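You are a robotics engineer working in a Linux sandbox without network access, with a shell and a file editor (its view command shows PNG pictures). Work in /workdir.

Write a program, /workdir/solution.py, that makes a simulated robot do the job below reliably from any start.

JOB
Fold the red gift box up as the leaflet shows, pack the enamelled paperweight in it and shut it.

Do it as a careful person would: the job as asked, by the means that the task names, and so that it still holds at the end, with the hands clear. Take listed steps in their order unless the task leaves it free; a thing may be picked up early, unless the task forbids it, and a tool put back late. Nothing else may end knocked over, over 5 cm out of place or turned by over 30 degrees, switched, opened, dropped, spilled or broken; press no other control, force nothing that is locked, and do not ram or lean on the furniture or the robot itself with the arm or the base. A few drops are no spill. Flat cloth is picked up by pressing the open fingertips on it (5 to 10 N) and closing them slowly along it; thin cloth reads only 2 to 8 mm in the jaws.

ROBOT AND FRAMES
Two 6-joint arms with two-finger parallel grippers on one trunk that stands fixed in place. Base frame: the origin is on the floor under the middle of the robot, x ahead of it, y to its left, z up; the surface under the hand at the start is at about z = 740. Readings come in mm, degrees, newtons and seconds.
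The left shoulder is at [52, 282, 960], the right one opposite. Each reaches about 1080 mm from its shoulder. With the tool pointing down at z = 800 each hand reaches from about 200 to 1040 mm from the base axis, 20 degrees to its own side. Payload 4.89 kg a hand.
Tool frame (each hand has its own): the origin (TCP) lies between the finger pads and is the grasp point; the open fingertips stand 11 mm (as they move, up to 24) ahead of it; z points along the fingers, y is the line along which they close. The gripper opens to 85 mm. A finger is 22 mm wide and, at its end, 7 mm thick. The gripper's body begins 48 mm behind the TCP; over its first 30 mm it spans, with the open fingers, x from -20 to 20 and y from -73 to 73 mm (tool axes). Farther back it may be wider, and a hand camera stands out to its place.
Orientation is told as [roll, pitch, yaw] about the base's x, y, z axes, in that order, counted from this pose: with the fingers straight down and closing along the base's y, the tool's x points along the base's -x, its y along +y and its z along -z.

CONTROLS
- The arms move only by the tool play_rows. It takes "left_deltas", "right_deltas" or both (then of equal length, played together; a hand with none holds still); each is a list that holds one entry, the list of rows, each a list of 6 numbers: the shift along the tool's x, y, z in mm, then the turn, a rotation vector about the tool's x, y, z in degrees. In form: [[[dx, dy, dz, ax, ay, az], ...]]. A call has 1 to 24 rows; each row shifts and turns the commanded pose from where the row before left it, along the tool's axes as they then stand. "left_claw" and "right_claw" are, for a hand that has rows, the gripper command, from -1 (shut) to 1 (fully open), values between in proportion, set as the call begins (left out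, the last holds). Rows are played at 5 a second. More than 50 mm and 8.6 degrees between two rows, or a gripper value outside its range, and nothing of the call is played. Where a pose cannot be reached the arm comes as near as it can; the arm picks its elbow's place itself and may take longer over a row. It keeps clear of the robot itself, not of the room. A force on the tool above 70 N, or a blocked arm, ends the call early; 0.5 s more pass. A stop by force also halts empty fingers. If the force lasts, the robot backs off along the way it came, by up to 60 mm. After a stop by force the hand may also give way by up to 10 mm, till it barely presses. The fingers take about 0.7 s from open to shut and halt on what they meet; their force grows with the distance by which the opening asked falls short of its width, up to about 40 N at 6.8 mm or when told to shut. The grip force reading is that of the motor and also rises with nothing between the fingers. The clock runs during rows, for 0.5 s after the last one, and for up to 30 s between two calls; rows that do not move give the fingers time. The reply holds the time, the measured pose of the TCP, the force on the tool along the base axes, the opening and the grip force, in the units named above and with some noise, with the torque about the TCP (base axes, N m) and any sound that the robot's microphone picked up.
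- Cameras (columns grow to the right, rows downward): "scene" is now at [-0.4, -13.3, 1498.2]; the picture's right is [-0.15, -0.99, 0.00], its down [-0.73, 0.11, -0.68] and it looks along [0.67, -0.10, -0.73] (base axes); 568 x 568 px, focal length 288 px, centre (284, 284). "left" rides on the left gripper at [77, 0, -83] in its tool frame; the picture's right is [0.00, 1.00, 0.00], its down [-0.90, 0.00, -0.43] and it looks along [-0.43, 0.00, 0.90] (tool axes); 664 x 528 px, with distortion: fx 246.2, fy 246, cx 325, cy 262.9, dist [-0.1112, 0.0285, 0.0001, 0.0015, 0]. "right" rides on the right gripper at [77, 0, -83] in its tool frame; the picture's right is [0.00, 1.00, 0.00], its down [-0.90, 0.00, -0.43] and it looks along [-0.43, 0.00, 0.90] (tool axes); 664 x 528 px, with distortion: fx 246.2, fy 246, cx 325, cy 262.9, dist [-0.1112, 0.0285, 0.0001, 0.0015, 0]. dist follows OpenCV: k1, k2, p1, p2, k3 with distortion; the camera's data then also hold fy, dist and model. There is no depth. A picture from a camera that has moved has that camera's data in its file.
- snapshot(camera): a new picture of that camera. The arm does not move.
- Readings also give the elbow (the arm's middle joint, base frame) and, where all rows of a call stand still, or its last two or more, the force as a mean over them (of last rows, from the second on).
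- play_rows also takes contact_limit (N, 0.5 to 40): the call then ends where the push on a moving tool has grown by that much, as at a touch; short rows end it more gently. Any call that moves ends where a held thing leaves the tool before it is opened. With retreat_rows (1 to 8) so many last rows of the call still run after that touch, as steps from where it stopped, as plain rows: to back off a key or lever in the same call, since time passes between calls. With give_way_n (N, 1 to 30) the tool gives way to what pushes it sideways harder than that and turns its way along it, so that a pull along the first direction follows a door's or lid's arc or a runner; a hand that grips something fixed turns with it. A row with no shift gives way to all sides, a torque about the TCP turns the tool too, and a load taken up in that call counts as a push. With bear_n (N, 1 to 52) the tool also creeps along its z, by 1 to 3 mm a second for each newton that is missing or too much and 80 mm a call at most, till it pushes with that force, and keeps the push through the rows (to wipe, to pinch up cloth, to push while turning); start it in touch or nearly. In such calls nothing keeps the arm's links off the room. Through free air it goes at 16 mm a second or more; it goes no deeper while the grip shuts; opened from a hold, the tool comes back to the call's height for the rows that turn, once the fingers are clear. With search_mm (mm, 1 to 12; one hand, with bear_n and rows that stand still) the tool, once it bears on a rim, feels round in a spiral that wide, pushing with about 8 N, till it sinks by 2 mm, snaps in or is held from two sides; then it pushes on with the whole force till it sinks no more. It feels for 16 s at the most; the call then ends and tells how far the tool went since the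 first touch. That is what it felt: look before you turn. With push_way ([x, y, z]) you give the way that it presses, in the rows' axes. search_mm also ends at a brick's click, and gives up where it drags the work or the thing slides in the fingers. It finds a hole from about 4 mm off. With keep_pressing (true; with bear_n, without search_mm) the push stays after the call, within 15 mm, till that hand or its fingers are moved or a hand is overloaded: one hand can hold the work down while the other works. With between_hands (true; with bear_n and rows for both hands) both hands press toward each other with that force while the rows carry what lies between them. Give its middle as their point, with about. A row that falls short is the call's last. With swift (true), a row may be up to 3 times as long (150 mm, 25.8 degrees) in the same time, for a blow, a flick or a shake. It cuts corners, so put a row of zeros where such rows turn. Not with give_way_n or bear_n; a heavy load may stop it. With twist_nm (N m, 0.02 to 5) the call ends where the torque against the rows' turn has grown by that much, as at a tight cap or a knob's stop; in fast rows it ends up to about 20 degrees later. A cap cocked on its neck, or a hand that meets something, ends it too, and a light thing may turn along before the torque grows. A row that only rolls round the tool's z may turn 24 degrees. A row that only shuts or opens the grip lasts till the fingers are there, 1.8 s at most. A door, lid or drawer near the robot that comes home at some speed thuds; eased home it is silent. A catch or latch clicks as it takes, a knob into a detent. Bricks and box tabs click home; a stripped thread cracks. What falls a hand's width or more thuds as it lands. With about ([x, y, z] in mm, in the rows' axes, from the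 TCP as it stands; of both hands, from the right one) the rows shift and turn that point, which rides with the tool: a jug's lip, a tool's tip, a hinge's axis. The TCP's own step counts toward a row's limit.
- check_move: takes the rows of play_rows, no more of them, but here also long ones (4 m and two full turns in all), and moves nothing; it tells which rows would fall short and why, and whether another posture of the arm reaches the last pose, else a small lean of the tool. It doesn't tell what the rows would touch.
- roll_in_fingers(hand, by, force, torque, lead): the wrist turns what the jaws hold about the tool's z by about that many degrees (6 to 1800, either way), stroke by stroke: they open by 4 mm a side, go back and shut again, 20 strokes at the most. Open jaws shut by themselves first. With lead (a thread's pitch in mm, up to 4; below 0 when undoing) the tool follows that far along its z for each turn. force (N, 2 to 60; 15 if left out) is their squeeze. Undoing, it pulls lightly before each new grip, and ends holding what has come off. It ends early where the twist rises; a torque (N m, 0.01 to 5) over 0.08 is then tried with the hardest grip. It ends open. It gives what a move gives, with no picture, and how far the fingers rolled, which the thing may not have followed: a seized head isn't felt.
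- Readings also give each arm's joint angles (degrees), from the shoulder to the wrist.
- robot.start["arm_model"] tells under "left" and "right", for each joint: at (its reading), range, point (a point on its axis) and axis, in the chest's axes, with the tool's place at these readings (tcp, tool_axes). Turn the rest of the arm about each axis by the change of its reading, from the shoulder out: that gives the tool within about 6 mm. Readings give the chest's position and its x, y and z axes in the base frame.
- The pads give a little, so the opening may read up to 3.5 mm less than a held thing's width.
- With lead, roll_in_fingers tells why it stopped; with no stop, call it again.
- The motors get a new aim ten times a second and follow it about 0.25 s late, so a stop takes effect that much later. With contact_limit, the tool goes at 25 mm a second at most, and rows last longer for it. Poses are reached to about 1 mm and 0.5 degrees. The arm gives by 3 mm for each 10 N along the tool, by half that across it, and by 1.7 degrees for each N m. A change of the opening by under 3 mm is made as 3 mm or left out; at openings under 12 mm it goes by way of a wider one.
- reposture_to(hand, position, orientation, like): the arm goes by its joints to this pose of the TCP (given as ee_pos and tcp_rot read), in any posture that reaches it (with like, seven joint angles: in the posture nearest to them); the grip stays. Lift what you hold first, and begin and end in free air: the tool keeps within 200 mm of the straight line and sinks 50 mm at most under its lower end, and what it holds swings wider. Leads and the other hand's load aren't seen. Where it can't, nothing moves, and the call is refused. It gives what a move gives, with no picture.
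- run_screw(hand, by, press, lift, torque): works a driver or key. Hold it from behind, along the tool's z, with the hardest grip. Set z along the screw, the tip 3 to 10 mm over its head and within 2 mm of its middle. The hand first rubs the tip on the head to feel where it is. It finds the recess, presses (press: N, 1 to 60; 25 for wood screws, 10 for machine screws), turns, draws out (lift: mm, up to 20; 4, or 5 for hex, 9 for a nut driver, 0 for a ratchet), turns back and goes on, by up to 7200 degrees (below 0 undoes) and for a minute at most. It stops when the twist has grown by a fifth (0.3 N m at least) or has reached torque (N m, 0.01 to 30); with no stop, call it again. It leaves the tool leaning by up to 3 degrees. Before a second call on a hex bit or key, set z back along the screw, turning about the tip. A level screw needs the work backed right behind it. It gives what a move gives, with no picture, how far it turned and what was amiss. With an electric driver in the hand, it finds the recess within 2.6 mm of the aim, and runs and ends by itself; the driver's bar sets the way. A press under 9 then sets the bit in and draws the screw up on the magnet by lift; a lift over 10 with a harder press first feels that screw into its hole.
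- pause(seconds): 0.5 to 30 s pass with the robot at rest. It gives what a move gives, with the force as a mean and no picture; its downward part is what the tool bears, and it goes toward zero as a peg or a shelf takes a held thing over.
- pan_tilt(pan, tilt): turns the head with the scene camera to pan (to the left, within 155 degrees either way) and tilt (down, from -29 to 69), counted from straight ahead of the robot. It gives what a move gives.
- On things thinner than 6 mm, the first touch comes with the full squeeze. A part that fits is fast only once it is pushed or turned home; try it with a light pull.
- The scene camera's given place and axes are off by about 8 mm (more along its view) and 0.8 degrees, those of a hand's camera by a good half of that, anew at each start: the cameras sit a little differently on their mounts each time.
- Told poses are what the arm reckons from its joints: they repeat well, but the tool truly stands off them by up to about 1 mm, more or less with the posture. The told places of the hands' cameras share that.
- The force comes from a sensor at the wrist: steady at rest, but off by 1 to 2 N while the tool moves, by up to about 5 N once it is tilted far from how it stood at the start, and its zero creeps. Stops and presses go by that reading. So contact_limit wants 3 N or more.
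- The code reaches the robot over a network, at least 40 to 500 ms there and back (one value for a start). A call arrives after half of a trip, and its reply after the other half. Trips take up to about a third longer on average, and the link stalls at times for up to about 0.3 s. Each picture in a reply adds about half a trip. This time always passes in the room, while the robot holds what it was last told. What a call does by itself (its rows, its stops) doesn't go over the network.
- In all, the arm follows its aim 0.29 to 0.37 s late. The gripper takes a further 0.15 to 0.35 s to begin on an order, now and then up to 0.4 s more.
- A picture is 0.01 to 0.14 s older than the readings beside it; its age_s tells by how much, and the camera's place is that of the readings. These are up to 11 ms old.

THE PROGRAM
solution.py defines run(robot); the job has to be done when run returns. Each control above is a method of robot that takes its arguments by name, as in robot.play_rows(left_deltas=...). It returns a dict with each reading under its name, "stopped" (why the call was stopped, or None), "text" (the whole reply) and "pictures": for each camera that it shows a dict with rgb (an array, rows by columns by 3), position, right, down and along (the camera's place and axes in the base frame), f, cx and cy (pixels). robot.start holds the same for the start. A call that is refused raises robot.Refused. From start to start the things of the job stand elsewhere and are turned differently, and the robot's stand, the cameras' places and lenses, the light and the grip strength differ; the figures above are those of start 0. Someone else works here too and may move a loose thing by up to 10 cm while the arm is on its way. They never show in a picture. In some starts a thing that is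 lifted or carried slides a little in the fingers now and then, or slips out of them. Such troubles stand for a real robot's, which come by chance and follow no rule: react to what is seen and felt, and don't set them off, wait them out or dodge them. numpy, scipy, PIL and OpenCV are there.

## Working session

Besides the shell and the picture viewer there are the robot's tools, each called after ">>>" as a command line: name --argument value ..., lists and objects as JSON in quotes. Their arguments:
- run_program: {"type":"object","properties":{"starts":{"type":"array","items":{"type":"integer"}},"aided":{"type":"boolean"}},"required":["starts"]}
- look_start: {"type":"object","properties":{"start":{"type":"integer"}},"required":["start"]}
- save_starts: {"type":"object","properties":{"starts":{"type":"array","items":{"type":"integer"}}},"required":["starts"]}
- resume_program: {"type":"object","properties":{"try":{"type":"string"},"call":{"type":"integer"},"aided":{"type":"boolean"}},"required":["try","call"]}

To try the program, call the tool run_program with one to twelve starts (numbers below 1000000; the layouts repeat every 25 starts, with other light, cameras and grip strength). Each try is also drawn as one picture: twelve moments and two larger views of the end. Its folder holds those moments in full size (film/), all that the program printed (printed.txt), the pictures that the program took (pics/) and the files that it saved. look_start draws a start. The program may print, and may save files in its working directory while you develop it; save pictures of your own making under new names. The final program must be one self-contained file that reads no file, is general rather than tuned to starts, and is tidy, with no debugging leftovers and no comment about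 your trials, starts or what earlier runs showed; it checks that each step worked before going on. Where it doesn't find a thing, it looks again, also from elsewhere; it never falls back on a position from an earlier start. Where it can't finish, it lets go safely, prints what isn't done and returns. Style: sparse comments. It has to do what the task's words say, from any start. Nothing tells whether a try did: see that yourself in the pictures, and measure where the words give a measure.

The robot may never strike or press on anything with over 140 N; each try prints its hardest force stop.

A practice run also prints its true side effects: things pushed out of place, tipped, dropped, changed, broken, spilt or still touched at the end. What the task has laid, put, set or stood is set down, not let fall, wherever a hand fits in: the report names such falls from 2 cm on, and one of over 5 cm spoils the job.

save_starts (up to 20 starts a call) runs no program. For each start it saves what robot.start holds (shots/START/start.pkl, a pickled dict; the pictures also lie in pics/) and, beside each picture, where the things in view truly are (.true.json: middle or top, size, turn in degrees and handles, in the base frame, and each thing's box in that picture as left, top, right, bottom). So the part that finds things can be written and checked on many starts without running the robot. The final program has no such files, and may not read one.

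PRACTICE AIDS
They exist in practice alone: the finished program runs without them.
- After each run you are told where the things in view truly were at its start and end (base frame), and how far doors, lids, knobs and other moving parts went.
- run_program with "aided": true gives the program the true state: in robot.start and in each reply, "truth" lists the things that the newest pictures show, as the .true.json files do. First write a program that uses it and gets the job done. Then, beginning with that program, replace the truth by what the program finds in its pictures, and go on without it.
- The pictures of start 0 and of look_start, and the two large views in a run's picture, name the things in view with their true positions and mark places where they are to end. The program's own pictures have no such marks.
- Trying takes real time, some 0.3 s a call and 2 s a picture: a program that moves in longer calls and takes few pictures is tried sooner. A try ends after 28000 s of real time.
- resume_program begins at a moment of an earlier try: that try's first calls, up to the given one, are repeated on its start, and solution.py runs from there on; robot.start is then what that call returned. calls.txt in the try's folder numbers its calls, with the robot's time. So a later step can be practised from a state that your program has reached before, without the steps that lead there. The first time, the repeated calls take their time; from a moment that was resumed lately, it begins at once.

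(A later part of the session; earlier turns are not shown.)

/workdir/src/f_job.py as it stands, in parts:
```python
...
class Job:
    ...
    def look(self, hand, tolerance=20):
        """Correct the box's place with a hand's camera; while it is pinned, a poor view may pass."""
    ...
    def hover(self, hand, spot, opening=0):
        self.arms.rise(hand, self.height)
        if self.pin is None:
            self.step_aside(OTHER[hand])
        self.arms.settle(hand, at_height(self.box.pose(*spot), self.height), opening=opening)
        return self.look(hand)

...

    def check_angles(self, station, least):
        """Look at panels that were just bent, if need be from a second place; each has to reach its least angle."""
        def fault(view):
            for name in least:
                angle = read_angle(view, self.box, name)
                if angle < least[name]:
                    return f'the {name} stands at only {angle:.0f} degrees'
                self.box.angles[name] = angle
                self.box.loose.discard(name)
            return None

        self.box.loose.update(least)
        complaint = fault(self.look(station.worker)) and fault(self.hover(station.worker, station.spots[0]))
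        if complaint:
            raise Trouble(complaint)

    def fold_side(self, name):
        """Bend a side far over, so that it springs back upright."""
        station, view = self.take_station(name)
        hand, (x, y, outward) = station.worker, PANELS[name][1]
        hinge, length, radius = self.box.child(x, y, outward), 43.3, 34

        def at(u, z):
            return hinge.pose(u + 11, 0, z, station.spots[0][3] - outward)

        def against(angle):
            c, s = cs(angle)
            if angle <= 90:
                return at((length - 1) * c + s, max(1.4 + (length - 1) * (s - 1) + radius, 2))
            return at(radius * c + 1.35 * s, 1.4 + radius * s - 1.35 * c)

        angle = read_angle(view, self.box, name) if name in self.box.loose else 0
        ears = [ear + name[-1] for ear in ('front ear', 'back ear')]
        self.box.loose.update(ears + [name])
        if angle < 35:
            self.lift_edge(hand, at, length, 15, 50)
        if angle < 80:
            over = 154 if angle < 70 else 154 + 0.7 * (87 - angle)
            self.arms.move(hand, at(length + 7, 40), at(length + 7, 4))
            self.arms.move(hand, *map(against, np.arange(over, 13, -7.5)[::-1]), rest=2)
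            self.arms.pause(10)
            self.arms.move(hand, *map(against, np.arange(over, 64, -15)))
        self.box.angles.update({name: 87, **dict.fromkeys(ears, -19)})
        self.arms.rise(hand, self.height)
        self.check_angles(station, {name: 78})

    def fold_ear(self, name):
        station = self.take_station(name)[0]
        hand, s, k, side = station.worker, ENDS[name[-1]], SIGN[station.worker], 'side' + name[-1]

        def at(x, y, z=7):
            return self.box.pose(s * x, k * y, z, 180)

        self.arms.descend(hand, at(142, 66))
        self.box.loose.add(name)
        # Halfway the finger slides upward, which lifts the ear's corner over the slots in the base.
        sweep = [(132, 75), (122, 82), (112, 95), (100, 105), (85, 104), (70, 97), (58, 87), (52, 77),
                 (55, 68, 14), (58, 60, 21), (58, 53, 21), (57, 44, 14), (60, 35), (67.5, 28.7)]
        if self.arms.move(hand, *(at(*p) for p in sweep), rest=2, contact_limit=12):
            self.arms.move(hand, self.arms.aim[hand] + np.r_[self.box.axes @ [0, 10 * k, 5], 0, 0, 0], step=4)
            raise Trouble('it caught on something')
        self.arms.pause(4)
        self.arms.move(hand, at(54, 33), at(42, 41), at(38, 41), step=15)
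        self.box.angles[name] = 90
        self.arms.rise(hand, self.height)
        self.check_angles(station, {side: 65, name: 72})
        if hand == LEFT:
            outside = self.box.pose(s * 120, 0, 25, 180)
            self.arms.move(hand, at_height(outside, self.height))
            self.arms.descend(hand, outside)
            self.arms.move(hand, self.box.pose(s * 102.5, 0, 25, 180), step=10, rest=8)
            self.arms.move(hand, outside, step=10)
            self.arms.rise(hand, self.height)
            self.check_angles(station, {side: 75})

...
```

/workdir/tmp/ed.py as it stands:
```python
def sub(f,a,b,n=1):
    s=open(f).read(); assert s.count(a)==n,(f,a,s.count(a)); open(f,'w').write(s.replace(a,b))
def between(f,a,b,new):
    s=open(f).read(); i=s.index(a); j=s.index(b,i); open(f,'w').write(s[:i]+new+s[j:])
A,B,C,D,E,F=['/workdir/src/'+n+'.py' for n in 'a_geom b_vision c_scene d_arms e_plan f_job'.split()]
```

```bash
cd /workdir && python3 - <<'EOF'
import sys; sys.path.insert(0,'tmp')
from ed import *
sub(F,'''    def check_angles(self, station, least):
        """Look at panels that were just bent, if need be from a second place; each has to reach its least angle."""''','''    def check_angles(self, hand, least, spot=None):
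        """Look at panels that were just bent, in doubt also from over a spot; each has to reach its least angle."""''')
sub(F,'''        complaint = fault(self.look(station.worker)) and fault(self.hover(station.worker, station.spots[0]))
''','''        complaint = fault(self.look(hand))
        if complaint and spot is not None:
            complaint = fault(self.hover(hand, spot))
''')
sub(F,"self.check_angles(station, {name: 78})","self.check_angles(hand, {name: 78}, station.spots[0])")
sub(F,"self.check_angles(station, {side: 65, name: 72})","self.check_angles(hand, {side: 65, name: 72}, station.spots[0])")
sub(F,"self.check_angles(station, {side: 75})","self.check_angles(hand, {side: 75}, station.spots[0])")
EOF
sed -n 560,760p src/f_job.py; cat src/c_scene.py
```

```text
        raise Trouble('the paperweight is not to be seen')

    def pack(self, task):
        """Lay the paperweight before the box, look at both again, then lift it in."""
        moved = None
        for _ in range(9):
            weight, moved = moved or self.seek_weight(), None
            ends = self.box.local(weight.world([[65, 0, 0], [-65, 0, 0]]))[:, :2]
            (x, y), flat = ends.mean(0), weight.lie != 'on edge'
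            if flat and (np.abs(ends - [0, 5]) < [78, 22]).all():
                return
            if not flat and self.floor_at(weight) > TABLE and y < -24:
                self.draw_off_wall(weight)
                continue
            if self.floor_at(weight) > TABLE or (flat and (np.abs(ends - [0, -135]) < [160, 35]).all()):
                goal = self.box.child(0, 1, 0)
            elif abs(x) < 110 and -100 < y < 0:
                self.carry(self.box.child(0, 130 + y, 0), ENDS)
                continue
            else:
                goal = max((self.box.child(x, -140, 0) for x in (0, 30, 60)),
                           key=lambda place: min(self.table.support(place.origin), self.table.clearance(place.origin) - 30, 50))
            hand, grip, flip = choose_grip(weight, goal)
            seen = self.home_in(hand, weight, grip)
            if seen and seen.gap(weight) < 40:
                self.shift_weight(hand, grip, seen, goal, flip)
            else:
                moved = seen
        raise Trouble('the paperweight does not come to lie in the box')

    def draw_off_wall(self, weight):
        """No finger fits between the front wall and a paperweight on edge against it; a fingertip on top draws it in."""
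        arms, above = self.arms, at_height(weight.pose(0, 0, 0, 180), 50)
        arms.move(RIGHT, at_height(above, self.height), opening=0)
        arms.descend(RIGHT, above)
        arms.move(RIGHT, at_height(above, 43), step=2, rest=1)
        arms.move(RIGHT, at_height(above, 44) + np.r_[self.box.axes @ [0, 32, 0], 0, 0, 0], step=4, contact_limit=20)

    def home_in(self, hand, weight, grip):
        """Come down on the paperweight look by look, as long as it stays; returns where it was last seen."""
        arms, seen = self.arms, weight
        self.step_aside(OTHER[hand], weight, gap=350)
        arms.rise(hand, self.height)
        arms.move(hand, within_reach(hand, at_height(weight.pose(*grip), self.height)))
        for height in (HOVER, 60, 45):
            arms.settle(hand, at_height(seen.pose(*grip), max(height, 41 + grip[2])), opening=75)
            seen.origin[2] = self.floor_at(seen)
            seen = find_weight(self.view(hand), self.table, seen, 130, self.dropped)
            if not seen or seen.gap(weight) >= 40:
                break
        return seen

    def pick(self, hand, weight, grip):
        arms = self.arms
        width = 22 if weight.lie == 'on edge' else 42
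        arms.move(hand, at_height(weight.pose(*grip), 48), opening=width + 22, rest=1)
        arms.descend(hand, weight.pose(*grip), careful_from=48)
        arms.grip(hand, 0)
        if abs(arms.width(hand) - width) > 5:
            arms.grip(hand, width + 22)
            raise Trouble('the fingers missed the paperweight')

    def shift_weight(self, hand, grip, weight, goal, flip):
        """Carry the paperweight just above the table, and higher only across the front wall."""
        arms = self.arms
        self.pick(hand, weight, grip)
        # One that has rolled off the front wall stands with its enamel away from it.
        enamel = (weight.lie == 'on edge') * (1 if weight.origin[2] > TABLE else -1)
        goal, opening = goal.child(0, 22 * enamel, flip), arms.width(hand) + 14
        goal.origin[2] = self.floor_at(goal)
        start, end = weight.pose(*grip), goal.pose(*grip)
        (x, y, _), (x2, y2, _) = self.box.local([weight.origin, goal.origin])
        if goal.origin[2] > weight.origin[2]:
            way = [(x, y, 12)] * 2 + [(x2, -104, 12)] + [(x2, -100, 47)] * 2 + [(x2, -88, 51)] * 2 + [(x2, -15, 51), (x2, y2, 38)]
        else:
            way = [(x, y, 12), (x, min(y, y2), 12), (x2, y2, 12)]
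        way = [np.r_[self.box.world(np.add(spot, [0, 0, grip[2]])), (start if k < 2 else end)[3:]] for k, spot in enumerate(way)]
        try:
            arms.move(hand, *way, step=20, carrying=True)
            self.lower(hand, end[2])
        except Trouble:
            self.dropped = True
            if arms.width(hand) > 15:
                nearest = np.argmin([np.linalg.norm((pose - arms.aim[hand])[:2]) for pose in way[::-1]])
                arms.move(hand, *way[::-1][nearest:], step=20, carrying=True)
                self.lower(hand, start[2])
            raise
        finally:
            arms.grip(hand, opening)
        if enamel:
            top = end + [0, 0, 31, 0, 0, 0]
            arms.move(hand, top, top, top - np.r_[self.box.axes @ [0, 42 * enamel, 0], 0, 0, 0], step=8, rest=2)
        arms.rise(hand, 110)

    def lower(self, hand, z):
        arms = self.arms
        for limit in (4, 6, 8):
            if arms.width(hand) < 15:
                raise Trouble('the paperweight slipped out')
            arms.move(hand, at_height(arms.aim[hand], z - TABLE - 3), step=5, contact_limit=limit, carrying=True)
            if arms.measured(hand)[2] < z + 4:
                break
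        if arms.measured(hand)[2] > z + 17:
            raise Trouble('something is in the way of the paperweight')

    # ---- shutting

    def cover_finger(self, y, z):
        """Left hand, open and leaning: its upper finger at (y, z), its lower one behind the back wall."""
        (c, s), short = cs(35), short_tips(60)
        return self.box.pose(0, y + 33.5 * c - short * s, z - 33.5 * s - short * c, 180, 0, 35)

    def ajar(self, angle):
        c, s = cs(angle)
        return self.cover_finger(6.5, 41 + 50 * s / c + (1.35 + 3.5 * abs(cs(angle - 35)[1])) / c)

    def swing_cover(self):
        def on_lid(wall, lid, out, clear=0):
            (c, s), (c2, s2) = cs(wall), cs(wall + lid)
            off = clear + 1.35 + 3.5 * abs(cs(145 - wall - lid)[1])
            return self.cover_finger(56.5 + 43.1 * c + out * c2 + off * s2, 1.35 + 43.1 * s + out * s2 - off * c2)

        wall, lid = self.box.angles['back wall'], self.box.angles['lid']
        self.arms.settle(LEFT, on_lid(wall, lid, 120, 50), on_lid(wall, lid, 88, 20), opening=60)
        path = [(wall, lid, 88), (60, 13, 88), (75, 15, 88), (88, 17, 88), (90, 30, 80), (90, 43, 62)]
        self.arms.move(LEFT, *(on_lid(max(w, wall), max(a, lid), out) for w, a, out in path), self.ajar(42), step=10, rest=1)

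    def tuck_flap(self):
        """Push the flap in behind the front wall while the lid comes down; tells whether it stayed there."""
        arms = self.arms

        def face(y, z):
            return self.box.pose(0, y - 10.9, z - 1.5, -90, 0, -8)

        arms.settle(RIGHT, face(-85, 66), step=15)
        arms.move(LEFT, self.ajar(30), step=6, rest=1)
        arms.move(RIGHT, *(face(*p) for p in [(-70, 66), (-66, 63), (-62, 58), (-56, 54), (-50, 52), (-43.5, 51.5)]), step=4, rest=1)
        arms.move(LEFT, *map(self.ajar, (25, 20, 16, 12)), step=2, rest=2)
        arms.move(RIGHT, face(-56, 54), face(-62, 90), step=10)
        arms.move(RIGHT, self.box.pose(0, -62, 105, 180))
        view = self.view(RIGHT)
        lines = self.box.world([[(x, y, 45) for y in range(-85, -45)] for x in (-88, -60, -40, -20)])
        corner, *middle = (sample(view.redness, view.project(lines)) > RED).argmax(1)
        return np.median(middle) > corner - 5

    def shut(self, task):
        """The left hand swings the cover over, the right tucks the flap in and presses the lid down."""
        arms = self.arms
        self.take_station(task, force=25)
        self.swing_cover()
        self.pin = None
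        arms.settle(RIGHT, self.box.pose(0, -70, 62, *leaning(-90, 30)), step=15)
        for _ in range(3):
            if self.box.angles['back wall'] + self.box.angles['lid'] > 160 or self.tuck_flap():
                break
            arms.move(RIGHT, self.box.pose(0, -110, 105, -90, 0, -8))
            arms.move(LEFT, self.ajar(42), step=6)
        else:
            self.leave_cover(42)
            raise Trouble('the flap will not go in')
        arms.move(LEFT, self.ajar(8), step=2)
        arms.settle(RIGHT, self.box.pose(0, -62, 105, -90, 0, -8), self.box.pose(0, -38, 70, -90, 0, -8))
        arms.move(RIGHT, self.box.pose(0, -36, 48, -90, 0, -8), step=3, rest=3)
        arms.move(RIGHT, self.box.pose(0, -38, 60, -90, 0, -8), self.box.pose(0, -80, 130, -90, 0, -8), step=15)
        self.box.angles['flap'] = 90
        self.leave_cover(8)
        if self.box.angles['back wall'] + self.box.angles['lid'] < 174:
            self.box.angles['flap'] = 50
            raise Trouble('the lid stands open')

    def leave_cover(self, angle):
        """Take the left hand off the lid and see where that comes to rest."""
        for y, z, step in ((8, 8, 5), (120, 110, 20)):
            self.arms.move(LEFT, self.ajar(angle) + np.r_[self.box.axes @ [0, y, z], 0, 0, 0], step=step)
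        self.arms.rise(LEFT, self.height)
        self.arms.pause(3)
        self.see_cover(RIGHT, (-70, -40, 0, 180))


def run(robot):
    job = Job(robot)
    failures = []
    while job.agenda():
        task = job.agenda()[0]
        try:
            if failures[-1:] == [task] and task != 'find':
                job.survey()
            job.do(task)
        except (Trouble, robot.Refused) as trouble:
            print(f'{task}: {trouble}')
            failures.append(task)
            job.margin += 15 * isinstance(trouble, NoRoom)
            if failures.count(task) > (9 if task == 'pack' else 4):
                print('Not done:', ', '.join(job.agenda()))
                break
    try:
        job.park()
    except (Trouble, robot.Refused) as trouble:
        print(f'The hands could not be parked: {trouble}')


WORKSPACE = Place(650, 0, 0, TABLE)


class Table:
    """Where the table top is and what stands on it, from a scene picture."""

    STEP = 4.0
    XS, YS = np.arange(100, 1250, STEP), np.arange(-700, 700, STEP)

    def __init__(self, view, box):
        top = view.from_above(self.XS, self.YS) + 8
        grid = np.stack(np.meshgrid(self.XS, self.YS, indexing='ij'), -1)
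        middle = box.world([0, 44, 0])[:2]
        red = np.uint8((top[..., 0] - top[..., 1]) / (top[..., 0] + top[..., 1] + 4) > RED)
        _, blobs = cv2.connectedComponents(cv2.morphologyEx(red, cv2.MORPH_CLOSE, np.ones((3, 3), np.uint8)))
        own = blobs[(np.linalg.norm(grid - middle, axis=-1) < 60) & (red > 0)]
        card = cv2.dilate(np.uint8(np.isin(blobs, own)), np.ones((5, 5), np.uint8)) > 0
        brightness = np.log(top[..., 1])
        self.inward, self.edge = self.front_edge(np.where(card, np.nan, brightness), middle)

        tint = cv2.GaussianBlur(np.log(top[..., 2]) - brightness, (0, 0), 1.0)
        depth, along = self.support(grid), (grid - middle) @ (self.inward[::-1] * [-1, 1])
        strip = ~card & (depth > 15) & (depth < 300) & (np.abs(along) < 450)
        terms = np.clip(along / 450, -1, 1)[..., None] ** np.arange(3)
        wood = strip
        for _ in range(4):
            excess = tint - terms @ np.linalg.lstsq(terms[wood], tint[wood], rcond=None)[0]
            wood = strip & (np.abs(excess) < 0.06)
        things = np.uint8((excess > 0.11) & ~card & (depth > 20))
        things = cv2.morphologyEx(things, cv2.MORPH_OPEN, np.ones((3, 3), np.uint8))
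        things = cv2.morphologyEx(things, cv2.MORPH_CLOSE, np.ones((9, 9), np.uint8))
        things[self.XS < BEAM] = 1
        weight = find_weight(view, self, WORKSPACE, 520)
        if weight:
            things[(np.abs((grid - weight.origin[:2]) @ weight.axes[:2, :2]) < [70, 26]).all(-1)] = 1
        self.room = self.STEP * (cv2.distanceTransform(1 - things, cv2.DIST_L2, 5)
                                 - cv2.distanceTransform(things, cv2.DIST_L2, 5))

    def pixels(self, points):
        return (points[..., 1::-1] - [self.YS[0], self.XS[0]]) / self.STEP

    def front_edge(self, brightness, middle):
        """The first long, straight step in brightness between the box and the robot."""
        depths, along = np.arange(10, 450, 2.0), np.arange(-400, 401, 8.0)
        bearings = np.arange(-60, 60.1, 0.5)
        steps = []
        for bearing in bearings:
            c, s = cs(bearing)
            lines = middle + depths[:, None, None] * [-c, -s] + along[:, None] * [-s, c]
            values = sample(brightness, self.pixels(lines))
            steps.append(np.abs(np.nan_to_num(np.clip(values[:-4] - values[4:], -0.3, 0.3)).mean(1)))
        steps = np.array(steps)
        first = (steps.max(0)[:-10] > 0.65 * steps.max()).argmax()
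        near = steps[:, first:first + 10] * 0.98 ** np.arange(10)
        k, d = np.unravel_index(near.argmax(), near.shape)
        inward = np.array(cs(bearings[k]))
        return inward, middle @ inward - depths[first + d + 2]

    def support(self, points):
        """How far points lie behind the table's front edge."""
        return points[..., :2] @ self.inward - self.edge

    def clearance(self, points):
        return sample(self.room, self.pixels(points), 0)


def find_weight(view, table, near, shift, tumbled=False):
    """The paperweight within a shift of near, told by its blue top or, if it may have tumbled, by its wood."""
    light = np.log(view.rgb + 12)
    blueness = np.clip(2 * light[..., 2] - light[..., 0] - light[..., 1], -0.8, None)
    # The robot's joint caps are blue too, but much paler.
    blueness[cv2.blur(np.float32((blueness > 0.3) & (view.rgb[..., 1] > 80)), (5, 5)) > 0.9] = -0.8
    brownness = np.clip(1.1 - 12 * np.abs(view.redness - 0.26) - 2 * (view.rgb[..., 1] < 25), -0.8, None, dtype=np.float32)

    def best(lie, centre, shift, step, twists):
        likeness, (width, height) = np.minimum(blueness if lie == 'upright' else brownness, 0.6), Weight.FACES[lie]
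        reach = np.arange(-shift - 90, shift + 91, step)
        grid = np.stack(np.meshgrid(reach, reach, [height], indexing='ij'), -1)[:, :, 0]
        found = []
        for twist in twists:
            place = centre.child(0, 0, twist)
            top = np.nan_to_num(sample(likeness, view.project(place.world(grid))), nan=-0.5)

            def patch(length, width, x=0, y=0):
                mean = cv2.blur(top, (2 * round(width / step / 2) + 1, 2 * round(length / step / 2) + 1))
                return np.roll(mean, (round(x / step), round(y / step)), (0, 1))
            around = [patch(120, 8, y=k * (width / 2 + 7)) for k in (-1, 1)] + [patch(8, width - 4, x=d) for d in (-68, 68)]
            scores = patch(120, width - 4) - (np.max(around, 0) + np.mean(around, 0)) / 2
            scores[(np.abs(grid[..., :2]).max(-1) > shift) | (table.support(place.world(grid)) < 0)] = -9
            found.append((scores.max(), place.child(*grid.reshape(-1, 3)[scores.argmax(), :2], 0)))
        return max(found, key=lambda item: item[0])

    def credible(score, place, lie):
        if lie != 'upright':
            return score > 0.6
        top = np.pad(grid_of(np.arange(-58, 59, 2.0), np.arange(-15, 16, 2.0)), ((0, 0), (0, 1))) + [0, 0, 22]
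        middling, bluest = np.percentile(sample(blueness, view.project(place.world(top)), 0), [50, 90])
        return score > 0.22 and (view.name == 'scene' or bluest > max(middling + 0.3, 0.2))

    lies = Weight.FACES if tumbled else ['upright']
    found = [(*best(lie, best(lie, near, shift, 4.0, range(0, 180, 6))[1], 8, 1.0, range(-6, 7)), lie) for lie in lies]
    found = [item for item in found if credible(*item)]
    if not found:
        return None
    _, place, lie = max(found, key=lambda item: item[0] * (1.5 if item[2] == 'upright' else 1))
    return Weight(*place.origin[:2], near.yaw + wrap(2 * (place.yaw - near.yaw)) / 2, near.origin[2], lie)


def read_angle(view, box, name):
    """The angle at which a panel's cut edge shows as a pale line on the card or as its rim; 0 if it does not show."""
    card = np.clip((view.redness - 0.15) / 0.25, 0, 1)
    # A wing's edge runs out from its hinge, so its direction tells more than its place.
    shifts = np.arange(-5, 5.1, 0.5) if 'wing' in name else [0]

    def plainness(angle, start, end):
        points = box.world(on_panel(fold_frames({**box.angles, name: angle})[name], np.linspace(start, end, 24)))
        pixels = view.project(points)
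        way = pixels[-1] - pixels[0]
        width = max(2.5, 3.5 * view.focal[0] / np.linalg.norm(points[12] - view.position))
        offsets = np.add.outer([0, width, -width], shifts)
        probes = pixels + offsets[..., None, None] * way[::-1] * [1, -1] / np.linalg.norm(way)
        line, *flanks = sample(view.redness, probes, 0).mean(-1)
        rim, *around = sample(card, probes, 0).mean(-1)
        return np.max(4 * np.maximum(np.min(flanks, 0) - line, 0) + (np.mean(around, 0) - rim) * ('ear' not in name))

    beside = ~card_mask(view, box, [other for other, panel in PANELS.items() if name not in (other, panel[0])])
    candidates, edge = np.arange(0, 126, 1.5), CUT_EDGES[name]
    masks = [card_mask(view, box.bent({name: angle}), [name]) for angle in candidates]
    area = max(mask.sum() for mask in masks) + 1
    scores = [sum(plainness(angle, *ends) for ends in zip(edge, edge[1:])) + view.evidence[mask & beside].sum() / area
              for angle, mask in zip(candidates, masks)]
    scores = np.convolve(scores, np.ones(3) / 3, 'same')
    return candidates[scores.argmax()] if scores.max() > 0.1 else 0.0
```

```bash
cd /workdir && cat src/e_plan.py; cat dev.py; cat build.sh; ls runs | tail -30
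```

```text
# ---------------------------------------------------------------- planning

Station = namedtuple('Station', 'worker hold spots')
AFTER_SIDES = ['front ear+', 'front ear-', 'back ear+', 'back ear-', 'front wall',
               'back wall', 'wing+', 'wing-', 'flap', 'pack', 'shut']
RAISED = {'back wall': 45, 'lid': 0}
MIDDLE = np.array([0.0, 44.0, 0.0])
MOST_YAW = 28


def tipped(end, angle, out=0):
    """Grip on a side wall while the tray is tipped up about its back crease."""
    y, z = turn([-angle, 0, 0])[1:, 1:] @ [-51.5 - 0.7 * out, 15.5 + 0.7 * out]
    return 91.5 * end, 56.5 + y, 1.5 + z + min(angle / 20, 1), 90, 0, angle - 45


def on_wing(name, angles, angle, y):
    s = ENDS[name[-1]]
    return astride(name, {**angles, name: angle}, 111 * s, y, tilt=s * min(angle / 3, 25))


def stations(task, yaw):
    """Ways to do a task: who works, where the other hand holds, and the worker's outermost poses."""
    kind, s = task.rstrip('+-'), ENDS.get(task[-1], 0)
    if kind == 'side':
        outward, ways = 90 - 90 * s, []
        for worker, k in SIGN.items():
            askew = k * wrap(yaw + outward - 180)
            if -92 < askew < 20:
                hold, azimuth = (-25 * s, 0, 0, *leaning(k * (0.35 * askew - 58) - yaw, 26)), outward
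            elif abs(askew) > 180 - MOST_YAW:
                hold, azimuth = (-35 * s, 0, 0, *leaning(outward - 135 * k, 31)), outward + 180
            else:
                continue
            ways.append(Station(worker, hold, [(152 * s, 0, 0, azimuth), (70 * s, 0, 12, azimuth)]))
        return ways
    if abs(wrap(yaw)) > MOST_YAW:
        return []
    if kind in ('front ear', 'back ear'):
        worker, k = (RIGHT, -1) if kind == 'front ear' else (LEFT, 1)
        spots = [(142 * s, 66 * k, 7, 180), (122 * s, 98 * k, 7, 180), (65 * s, 3 * k, 7, 180)]
        return [Station(worker, (0, -125 * k, 0, *leaning(-90 * k, 28)), spots + [(118 * s, 0, 25, 180)] * (k > 0))]
    if kind == 'back wall':
        return [Station(worker, None, [(0, -20, 0, 90), (120 * end, 0, 0, 90), tipped(end, 0), tipped(end, 97)])
                for worker in SIGN for end in (1, -1)]
    in_tray = (0, 10, 0, *leaning(-90, 35))
    if kind == 'wing':
        spots = [astride('lid', RAISED, 135 * s, y) for y in (230, 170)]
        return [Station(LEFT, in_tray, spots + [on_wing(task, RAISED, angle, 170) for angle in (35, 60, 128)])]
    return [{
        'front wall': Station(RIGHT, (0, 28, 0, *leaning(90, 28)), [(0, -165, 0, -90), (0, -33, 49, -90)]),
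        'flap': Station(LEFT, in_tray, [astride('flap', RAISED, 0, 270), astride('flap', {'back wall': 32, 'flap': 103}, 0, 220)]),
        'pack': Station(RIGHT, None, [(0, 0, 6, 180), (0, -140, 6, 180)]),
        'shut': Station(LEFT, (0, -58, 40, *leaning(-90, 30)), [(0, 230, 105, 180, 0, 35), (0, 30, 30, 180, 0, 35)]),
    }[kind]]


def leeway(table, station, origins, yaw):
    """Millimetres to spare in reach, room and support for a station, with the box at each origin."""
    place, shifts = Place(0, 0, yaw, TABLE), np.pad(origins, ((0, 0), (0, 4)))
    spare = []
    for hand, spot in [(station.worker, spot) for spot in station.spots] + [(OTHER[station.worker], station.hold)]:
        if spot is not None:
            pose = place.pose(*spot)
            spare += [reach(hand, pose + shifts), reach(hand, at_height(pose, HOVER) + shifts)]
            spare += [table.clearance(pose + shifts) - 22, wrist(pose + shifts)[:, 1] - WALL]
            if spot is station.hold:
                spare.append(table.support(pose + shifts) - 42)
    return np.min(spare + [table.support(origins) - 70], 0)


def best_leeway(table, task, origins, yaw):
    return np.max([leeway(table, way, origins, yaw) for way in stations(task, yaw)]
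                  + [np.full(len(origins), -500.0)], 0)


def footprint(angles):
    """Points round and within the patch of table that the box covers."""
    frames = fold_frames(angles)
    points = np.vstack([on_panel(frames[name], rim) for name, (rim, _) in RIMS.items()])[:, :2]
    rim = along_outline(cv2.convexHull(np.float32(points))[:, 0], 25.0)[0]
    return np.pad(np.vstack([rim, 0.6 * rim[::2], 0.2 * rim[::4]]), ((0, 0), (0, 1)))


def room_for(table, outline, origins, yaw):
    return table.clearance(origins[:, None] + Place(0, 0, yaw, 0).world(outline)[:, :2]).min(1)


def choose_place(table, box, urgent, later, yaws, margin):
    """The place that best suits the urgent tasks and, after them, the later ones."""
    origins, outline = grid_of(np.arange(320, 880, 8.0), np.arange(-180, 380, 10.0)), footprint(box.angles)
    found = []
    for yaw in yaws:
        spare = [best_leeway(table, task, origins, yaw) for task in urgent + later]
        first = np.min(spare[:len(urgent)] + [room_for(table, outline, origins, yaw) - 7 + margin], 0)
        scores = (2 * np.minimum(first, margin + 8) + np.minimum(np.min(spare + [first], 0), margin + 28)
                  - 0.02 * np.linalg.norm(origins - box.origin[:2], axis=1) - 0.3 * abs(yaw))
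        found.append((scores.max(), Place(*origins[scores.argmax()], yaw, TABLE)))
    return max(found, key=lambda item: item[0])[1]


def plan_carry(table, box, goal, ends, height):
    """Hand, grip and way for taking the box by a raised side: shift, turn about its middle, shift."""
    twist = wrap(goal.yaw - box.yaw)
    vias, outline = grid_of(np.arange(300, 900, 12.0), np.arange(-174, 400, 14.0)), footprint(box.angles)
    first, last = box.world(MIDDLE)[:2], goal.world(MIDDLE)[:2]
    legs = ([(first + (vias - first) * t, box.yaw) for t in np.arange(1, 7) / 6]
            + [(vias, box.yaw + t) for t in np.linspace(0, twist, int(abs(twist) / 8) + 2)[1:]]
            + [(vias + (last - vias) * t, box.yaw + twist) for t in np.arange(1, 7) / 6])
    legs = [(middles - Place(0, 0, yaw, 0).world(MIDDLE)[:2], middles, yaw) for middles, yaw in legs]
    cost = 0.3 * (np.linalg.norm(vias - first, axis=1) + np.linalg.norm(vias - last, axis=1))
    for origins, middles, yaw in legs:
        cost += np.maximum(20 - room_for(table, outline, origins, yaw), 0) ** 2
        cost += np.maximum(55 - table.support(middles), 0) ** 2
    found = []
    for hand in SIGN:
        for end in ends:
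            x = ENDS[end] * (91.5 + (height + 14) / np.tan(np.radians(box.angles['side' + end])))
            grip = (x, 0, height, 90 if twist < 0 else 270)
            total = cost.copy()
            for origins, _, yaw in legs + [(box.origin[None, :2], None, box.yaw)]:
                poses = Place(0, 0, yaw, TABLE).pose(*grip) + np.pad(origins, ((0, 0), (0, 4)))
                total += 20 * np.maximum(10 - reach(hand, poses), 0) ** 2 + np.maximum(50 - table.clearance(poses), 0) ** 2
            way = [Place(*origins[total.argmin()], yaw, TABLE) for origins, _, yaw in legs]
            found.append((total.min() - 0.01 * reach(hand, box.pose(*grip)), hand, grip, way))
    return min(found, key=lambda item: item[0])[1:]


def choose_grip(weight, goal):
    """Hand, grip on the paperweight and its way round at the goal; a far one is taken with the tool leaning back."""
    found = []
    for lean in (0, 12, 24, 32, 40):
        for hand in SIGN:
            for azimuth in (0, 180):
                grip = (0, 0, 4 + 11 * cs(lean)[1], azimuth, -lean * cs(azimuth)[0], 0)
                for flip in (0, 180):
                    poses = np.array([unwound(hand, at_height(place.pose(*grip), z))
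                                      for place in (weight, goal.child(0, 0, flip)) for z in (4, HOVER)])
                    score = (5 * min(reach(hand, poses).min(), 5) - lean - 20 * (hand == LEFT)
                             - 0.02 * (abs(poses[0, 3] - poses[2, 3]) + abs(poses[2, 3] - 180)))
                    found.append((score, hand, grip, flip))
    return max(found, key=lambda item: item[0])[1:]


# ======== development overlay ========
import pickle, os, time, traceback
np.set_printoptions(precision=1, suppress=True, linewidth=220)
RESUME = None
STOP_AFTER = None
ONCE = False
_T = {}
_print=print; _NOTES=[]
def print(*a,**k):
    with open('log.txt','a') as f: _print(*a,**k,file=f)
    t=' '.join(map(str,a))
    if t and not t.startswith((' ','*','got')): _NOTES.append(t[:70])
_SH = {'left side':'side-','right side':'side+','left front ear':'front ear-','right front ear':'front ear+','left back ear':'back ear-','right back ear':'back ear+','left lid wing':'wing-','right lid wing':'wing+','lid flap':'flap'}
def _short(n): return ''.join(w[0] for w in n.rstrip('+-').split())+(n[-1] if n[-1] in '+-' else '') if n!='flap' else 'fl'
def _truth(r):
    t=r.get('truth')
    if t:
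        t=t['things'] if isinstance(t,dict) else t
        for x in t:
            n=x['name'].replace('red gift box ',''); _T[_SH.get(n,n)]=x
        _T['fresh']={_SH.get(x['name'].replace('red gift box ',''),x['name'].replace('red gift box ','')) for x in t}
def _angs(): return ' '.join(f"{_short(n)}={_T[n]['now']:.0f}" for n in PANELS if n in _T and abs(_T[n].get('now',0))>.6)
_LAST={}
def _changes():
    out=[]
    for n in PANELS:
        if n in _T and abs(_T[n].get('now',0)-_LAST.get(n,0))>1.5: _LAST[n]=_T[n]['now']; out.append(f"{_short(n)}={_LAST[n]:.0f}")
    w=_T.get('enamelled paperweight')
    if w and np.linalg.norm(np.subtract(w['centre'],_LAST.get('w',0)))>2: _LAST['w']=w['centre']; out.append(f"pw{np.round(w['centre'])}")
    return ' '.join(out)
def _true_box():
    b=_T.get('red gift box')
    if not b: return None
    P=[(0,0)];Q=[b['centre'][:2]]
    for n in ('side-','side+','front wall','back wall'):
        if n in _T['fresh']: P.append(PANELS[n][1][:2]);Q.append(_T[n]['pivot'][:2])
    P=np.array(P,float);Q=np.array(Q,float); a=[np.radians(b['yaw'])]
    if len(P)>2:
        H=(P-P.mean(0)).T@(Q-Q.mean(0)); a.append(np.arctan2(H[0,1]-H[1,0],H[0,0]+H[1,1]))
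    yaw=np.degrees(np.angle(np.exp(1j*np.array(a)).sum()))
    return Place(*(Q-P@turn([0,0,yaw])[:2,:2].T).mean(0),yaw,TABLE)
def _err(box):
    t=_true_box()
    return '' if t is None else f"err{t.local(box.origin)[:2]}{wrap(box.yaw-t.yaw):.1f}"
class _Robot:
    def __init__(s,r): s._r=r; s.start=r.start; s.Refused=r.Refused; s.n=0; s.pics=0; s.clock=0; s.top=0
    def __getattr__(s,k):
        f=getattr(s._r,k)
        def g(**a):
            r=f(**a); _truth(r); s.n+=1; s.clock=r.get('clock',s.clock)
            if r.get('stopped') and 'as was asked' not in r['stopped']: print('   STOP',r['stopped'][:110])
            for l in r['text'].splitlines():
                if l.startswith('heard'): print('  ',l,f'[{s.clock:.0f}]')
            return r
        return g
_look,_do,_move,_find,_survey=Job.look,Job.do,Arms.move,Job.find,Job.survey
_J=[None]; _LK=[]
def _save(job,view,tag):
    d=dict(job.__dict__); keep=dict(mounts=job.mounts,angles=job.box.angles,loose=job.box.loose)
    keep['box']=(*job.box.origin[:2],job.box.yaw); keep['camera']=view.name; keep['truth']={k:v for k,v in _T.items()}
    keep['position']=view.position; keep['tag']=tag
    pickle.dump(keep,open(f'look_{job.robot.n:03d}.pkl','wb'))
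def look(self,hand,**k):
    b=self.box; v0=self.view; got=[]
    self.view=lambda c:(got.append(v0(c)),got[-1])[1]
    try: return _look(self,hand,**k)
    finally:
        del self.view
        h,s=agreement(got[0],self.box)
        _LK.append(f"{hand[0]}{self.robot.n}:{h}/{s:.2f} d{self.box.gap(b):.0f} {_err(self.box)}"+''.join(f" {_short(n)}{self.box.angles[n]-_T[n]['now']:+.0f}" for n in SWAYING if n in self.box.angles and n in _T)); _save(self,got[0],self.agenda()[0])
def do(self,task):
    _J[0]=self; _LK.clear(); t0=self.robot.clock
    st={k:v for k,v in self.__dict__.items() if k not in('robot','arms','box','table')}
    if self.box: st['angles'],st['loose']=self.box.angles,self.box.loose
    st['box']=self.box and (*self.box.origin[:2],self.box.yaw); st['table']=self.table and self.table.__dict__; st['aim']=self.arms.aim
    pickle.dump(st,open(f"state_{task.replace(' ','_')}_{t0:.0f}.pkl",'wb'))
    try: _do(self,task)
    except Trouble as e:
        if ONCE: print('TROUBLE',e); raise SystemExit
        raise
    finally:
        est=' '.join(f'{_short(n)}={a:.0f}' for n,a in (self.box.angles if self.box else {}).items() if n in (task,'side'+task[-1]) or (task in('shut','flap') and n in SWAYING))
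        print(f"* {task} [{t0:.1f}-{self.robot.clock:.0f}] box{self.box.origin[:2].round() if self.box else ''}{self.box.yaw if self.box else 0:.0f} est {est} | true {_angs()}")
        if _LK: print('    ',' ; '.join(_LK))
    if task==STOP_AFTER: raise SystemExit
def move(self,hand,*p,**k):
    try: return _move(self,hand,*p,**k)
    finally:
        j=_J[0]
        if j and j.box and j.agenda():
            print(f"      @{self.robot.n} {hand[0]} {j.box.local(self.measured(hand)[:3])} F{self.force(hand)@j.box.axes} w{self.width(hand):.0f}",_changes())
def find(self):
    _find(self); print('   calib',{k:v.round(1).tolist() for k,v in self.mounts.items()},_err(self.box),'edge',round(self.table.edge))
def survey(self):
    _survey(self); print('   survey',self.box.origin[:2].round(),round(self.box.yaw),_err(self.box))
Job.look,Job.do,Arms.move,Job.find,Job.survey=look,do,move,find,survey
for _n in('carry','slide'):
    def _w(f,n):
        def g(self,goal,*a):
            print(f'   {n} {self.box.origin[:2].round()}{self.box.yaw:.0f} -> {goal.origin[:2]}{goal.yaw:.0f}',end=' ')
            try: f(self,goal,*a)
            finally: print(f'got {self.box.origin[:2].round()}{self.box.yaw:.0f}')
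        return g
    setattr(Job,_n,_w(getattr(Job,_n),_n))
_fw=find_weight
def find_weight(view,table,near,shift,*a):
    p=_fw(view,table,near,shift,*a); w=_T.get('enamelled paperweight')
    print('   weight',view.name,p and p.lie,w and w.get('tilt'),p and p.origin[:2].round(),(p.origin[:2]-w['centre'][:2],round(wrap(2*(p.yaw-w['yaw']))/2)) if p and w else '')
    return p
_init,_run=Job.__init__,run
def init(self,robot):
    _init(self,robot)
    if RESUME:
        st=pickle.load(open(RESUME,'rb')); self.arms.aim=st.pop('aim')
        st['box']=Box(*st['box'],st.pop('angles'),st.pop('loose')); t=Table.__new__(Table); t.__dict__.update(st['table']); st['table']=t
        st.pop('floor',None); self.__dict__.update(st); robot.clock=robot.start['clock']
Job.__init__=init
def run(robot):
    try: _run(_Robot(robot))
    except SystemExit: pass
    except Exception: print(traceback.format_exc()); _print(traceback.format_exc()[-500:])
    _print(' | '.join(_NOTES)); _print(_angs())
#!/bin/bash
# build.sh final | build.sh dev ['extra python lines']
cd /workdir; cat src/[a-f]_*.py > solution.py
if [ "$1" = dev ]; then cat dev.py >> solution.py; echo "$2" >> solution.py; fi
python3 -c "import ast;ast.parse(open('solution.py').read())" && python3 -m pyflakes solution.py 2>/dev/null | head
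089_start95
089_start96
089_start97
089_start98
090_start100
090_start101
090_start102
090_start103
090_start104
090_start105
090_start106
090_start107
090_start108
090_start109
090_start110
090_start99
091_start111
091_start112
091_start113
091_start114
091_start115
091_start116
091_start117
091_start118
091_start119
091_start120
091_start121
091_start122
092_start112
092_start120
```

```bash
cd /workdir && ./build.sh final && cat runs/091_start112/printed.txt | head -20; ls runs/091_start112/pics | grep scene; cat tmp/replay_find.py; cat src/d_arms.py
```

```text
find: the views of the blank disagree
find: the views of the blank disagree
front wall: the right hand met something on its way down
front wall: the right hand met something on its way down
front wall: the right hand met something on its way down
front wall: the right hand met something on its way down
front wall: the right hand met something on its way down
Not done: front wall, back wall, wing+, wing-, flap, pack, shut
000_scene.json
000_scene.png
006_scene.json
006_scene.png
007_scene.json
007_scene.png
039_scene.json
039_scene.png
040_scene.json
040_scene.png
072_scene.json
072_scene.png
073_scene.json
073_scene.png
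297_scene.json
297_scene.png
324_scene.json
324_scene.png
351_scene.json
351_scene.png
378_scene.json
378_scene.png
import sys,glob,os; sys.path.insert(0,'.')
from util import load
exec(''.join(open(f).read() for f in sorted(glob.glob('src/[a-f]_*.py'))))
np.set_printoptions(precision=1,suppress=True,linewidth=200)
def replay(d,k=0):
    fs=sorted(glob.glob(d+'/pics/*.png'))[3:]
    fs=fs[10*k:10*k+10]
    mounts={n:np.zeros(6) for n in MOUNT_ERROR}
    V=[View(f.split('_')[-1][:-4],load(f),mounts[f.split('_')[-1][:-4]]) for f in fs]
    box=find_blank(V[0]); scene=V[1]; rough=fit_box([scene],box)
    for v in V[2:]: box=search_box(v,box,64,5)
    scene.mount[:3]=scene.axes@(box.world(MIDDLE)-rough.world(MIDDLE))
    box=fit_box(V[2:]+[scene],box,calibrate=True,spans=(16,10,6,3,2))
    return V,box,mounts,fs
if __name__=='__main__':
    for k in range(3):
        V,box,mounts,fs=replay('runs/091_start112',k)
        print(box.origin.round(1),round(box.yaw,2),[f"{h}/{s:.2f}" for h,s in (agreement(v,box) for v in V[1:])],mounts)


# ---------------------------------------------------------------- moving

DOWN = np.diag([-1.0, 1.0, -1.0])
SHOULDER = np.array([60.0, 420.0, 960.0])


def tool_axes(pose):
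    return turn([-pose[5], pose[4], 0]) @ turn([0, 0, pose[3] - 180]) @ DOWN


def pose_of(tip, camera, ahead):
    """The pose of a tool whose x and z axes are camera and ahead."""
    slant = np.linalg.norm(ahead[:2]) + 1e-9
    lean = -ahead[:2] / slant * np.degrees(np.arctan2(slant, -ahead[2]))
    x, y, _ = turn([lean[1], -lean[0], 0]) @ camera
    return np.r_[tip, np.degrees(np.arctan2(y, x)), lean]


def astride(panel, angles, x, y, off=0, tilt=0):
    """Box-frame pose of fingers that straddle a panel of the cover from above; tilt leans them toward its +x."""
    axes, shift = fold_frames(angles)[panel]
    c, s = cs(tilt)
    return pose_of(axes @ [x, y, off] + shift, axes @ [-c, s, 0], axes @ [-s, -c, 0])


def leaning(bearing, angle):
    """Camera bearing and lean of a tool whose top and camera point the same way."""
    c, s = cs(bearing)
    return bearing, angle * c, angle * s


def at_height(pose, z):
    return np.r_[pose[:2], TABLE + z, pose[3:]]


def short_tips(opening):
    """How far open fingertips stand behind shut ones."""
    return np.interp(opening, [20, 43, 60, 72, 85], [0, 1, 3.7, 7, 13])


def upward(poses):
    lean = np.radians(poses[..., 4:])
    size = np.linalg.norm(lean, axis=-1, keepdims=True)
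    return np.concatenate([lean * np.sinc(size / np.pi), np.cos(size)], -1)


def wrist(poses):
    return poses[..., :3] + 266 * upward(poses)


def posture(hand, poses):
    """Bearing of the arm's plane, and millimetres to spare before the arm is stretched out or folded up."""
    up = upward(poses)
    x, y, z = np.moveaxis(wrist(poses) - SHOULDER * [1, SIGN[hand], 1], -1, 0)
    radius = np.maximum(np.hypot(x, y), 134)
    bearing = np.arctan2(y, x) + SIGN[hand] * np.arcsin(133 / radius)
    tilt = np.arctan2(up[..., 0] * np.cos(bearing) + up[..., 1] * np.sin(bearing), up[..., 2])
    ahead = np.sqrt(radius ** 2 - 133 ** 2) - 100 * np.cos(tilt)
    stretch = np.hypot(ahead, z + 100 * np.sin(tilt))
    return np.degrees(bearing), np.min([805 - stretch, stretch - 160, radius - 285], 0)


def reach(hand, poses):
    """Millimetres to spare, the other shoulder and the wrist's roll included."""
    bearing, spare = posture(hand, poses)
    apart = np.linalg.norm(wrist(poses)[..., :2] - SHOULDER[:2] * [1, -SIGN[hand]], axis=-1)
    return np.min([spare, apart - 310, 3 * (np.abs(wrap(poses[..., 3] - bearing)) - 12)], 0)


def within_reach(hand, pose):
    """The pose, drawn toward the middle of the arm's range as far as need be."""
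    pose = pose.copy()
    for _ in range(30):
        if posture(hand, pose)[1] < 5:
            pose[:2] += 0.04 * ([500, 150 * SIGN[hand]] - pose[:2])
    return pose


def unwound(hand, pose):
    return np.r_[pose[:3], wrap(pose[3], posture(hand, pose)[0]), pose[4:]]


def row_between(a, b):
    before, after = tool_axes(a), tool_axes(b)
    shift = b[:3] - a[:3] - TIP * (after[:, 2] - before[:, 2])
    return np.r_[shift @ before, Rotation.from_matrix(before.T @ after).as_rotvec(degrees=True)].tolist()


class Arms:
    """Moves the hands through poses as Place.pose gives them."""

    def __init__(self, robot):
        self.robot, self.now = robot, robot.start
        self.aim = {hand: self.measured(hand) for hand in SIGN}
        self.clicks = 0

    def measured(self, hand):
        axes = Rotation.from_euler('xyz', self.now[hand + '_tcp_rot'], degrees=True).as_matrix() @ DOWN
        return unwound(hand, pose_of(self.now[hand + '_ee_pos'] + TIP * axes[:, 2], axes[:, 0], axes[:, 2]))

    def force(self, hand):
        return np.array(self.now[hand + '_force'])

    def width(self, hand):
        return self.now[hand + '_width']

    def note(self, reply):
        self.now = reply
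        self.clicks += sum(line.count('click') for line in reply['text'].splitlines() if line.startswith('heard'))

    def pause(self, seconds):
        self.note(self.robot.pause(seconds=seconds))

    def check(self, hand, path):
        picks = [path[k] for k in np.unique(np.linspace(0, len(path) - 1, 25).round().astype(int))]
        rows = [row_between(a, b) for a, b in zip(picks, picks[1:])]
        verdict = self.robot.check_move(**{hand + '_deltas': [rows]})['text']
        if 'would fall short' in verdict:
            raise OutOfReach(verdict)

    def move(self, hand, *poses, step=45.0, opening=None, rest=0, carrying=False, **options):
        """Go straight from pose to pose; tells whether a contact limit ended the move."""
        path = [self.aim[hand]]
        for pose in poses:
            gap = unwound(hand, pose) - path[-1]
            count = max(np.linalg.norm(gap[:3]) / step, (abs(gap[3]) + np.linalg.norm(gap[4:])) / 8, 1)
            path += list(np.linspace(path[-1], path[-1] + gap, int(np.ceil(count)) + 1)[1:])
        if 'bear_n' not in options and np.linalg.norm(wrist(path[-1]) - wrist(path[0])) > 100:
            self.check(hand, path)
        path = path[1:] + path[-1:] * rest
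        if opening is not None:
            options[hand + '_claw'] = opening / 42.5 - 1
        while path:
            part, path = path[:24], path[24:]
            rows = [row_between(a, b) for a, b in zip([self.aim[hand]] + part, part)]
            self.note(self.robot.play_rows(**{hand + '_deltas': [rows]}, **options))
            stopped, short = self.now['stopped'], re.search('.*out of reach.*', self.now['text'])
            self.aim[hand] = self.measured(hand) if stopped or short or 'bear_n' in options else part[-1]
            if short:
                raise OutOfReach(short.group())
            if stopped and 'held thing' in stopped and not carrying:
                # Card that springs off an open finger is reported like a dropped thing.
                row = re.search(r'row (\d+)', stopped)
                path = part[int(row.group(1)) - 1 if row else -1:] + path
                path.insert(0, (self.aim[hand] + path[0]) / 2)
            elif stopped and 'as was asked' in stopped:
                return True
            elif stopped:
                raise Trouble(stopped)
        return False

    def settle(self, hand, *poses, **options):
        """A move that ends in free air, where the aim is tied to the measured pose again."""
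        touched = self.move(hand, *poses, rest=1, **options)
        self.aim[hand] = self.measured(hand)
        return touched

    def grip(self, hand, opening):
        self.move(hand, rest=4, opening=opening)

    def rise(self, hand, height):
        if self.measured(hand)[2] < TABLE + height - 10:
            self.settle(hand, within_reach(hand, at_height(self.aim[hand], height)), step=30)

    def descend(self, hand, pose, careful_from=60):
        """Down to a pose that should be in free air, feeling the way over the last stretch."""
        self.move(hand, at_height(pose, max(careful_from, pose[2] - TABLE)))
        if self.settle(hand, pose, step=10, contact_limit=6):
            raise NoRoom(f'the {hand} hand met something on its way down')

    def bear(self, hand, force, *poses, **options):
        down = (tool_axes(self.aim[hand]).T @ [0, 0, -1]).tolist()
        self.move(hand, *poses, rest=3, bear_n=force, push_way=down, **options)
```

```bash
cd /workdir && sed -n 275,300p runs/091_start112/calls.txt | cut -c1-160; ls runs/092_start112/*.pkl | grep state; cat res.sh
```

```text
275 491.4 s snapshot
276 494.2 s play_rows
277 497.0 s play_rows
278 497.2 s check_move
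279 500.0 s play_rows
280 500.2 s check_move
281 502.3 s play_rows
282 503.5 s play_rows
283 503.8 s check_move
284 507.0 s play_rows
285 507.3 s check_move
286 509.9 s play_rows
287 510.1 s snapshot
288 510.7 s check_move
289 513.4 s play_rows
290 513.6 s snapshot
291 514.6 s check_move
292 518.2 s play_rows
293 518.5 s snapshot
294 520.5 s play_rows
295 523.3 s play_rows
296 524.6 s play_rows
297 526.1 s play_rows
298 527.7 s play_rows
299 528.0 s check_move
300 530.2 s play_rows
runs/092_start112/state_back_ear+_249.pkl
runs/092_start112/state_back_ear-_309.pkl
runs/092_start112/state_back_wall_446.pkl
runs/092_start112/state_find_0.pkl
runs/092_start112/state_front_ear+_178.pkl
runs/092_start112/state_front_ear-_223.pkl
runs/092_start112/state_front_wall_347.pkl
runs/092_start112/state_side+_109.pkl
runs/092_start112/state_side-_48.pkl
runs/092_start112/state_wing+_493.pkl
#!/bin/bash
# res.sh RUN STATEPATTERN 'extra' : builds the dev program and prints the call to resume from
cd /workdir; d=$(ls -d runs/$1*); f=$(ls $d/state_$2*.pkl | head -1); t=$(echo $f | sed 's/.*_\([0-9]*\).pkl/\1/')
./build.sh dev "RESUME='/workdir/$f'; $3"
echo $d $f; awk -v t=$t '{if ($2>t-3 && $2<t+3) print}' $d/calls.txt
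```

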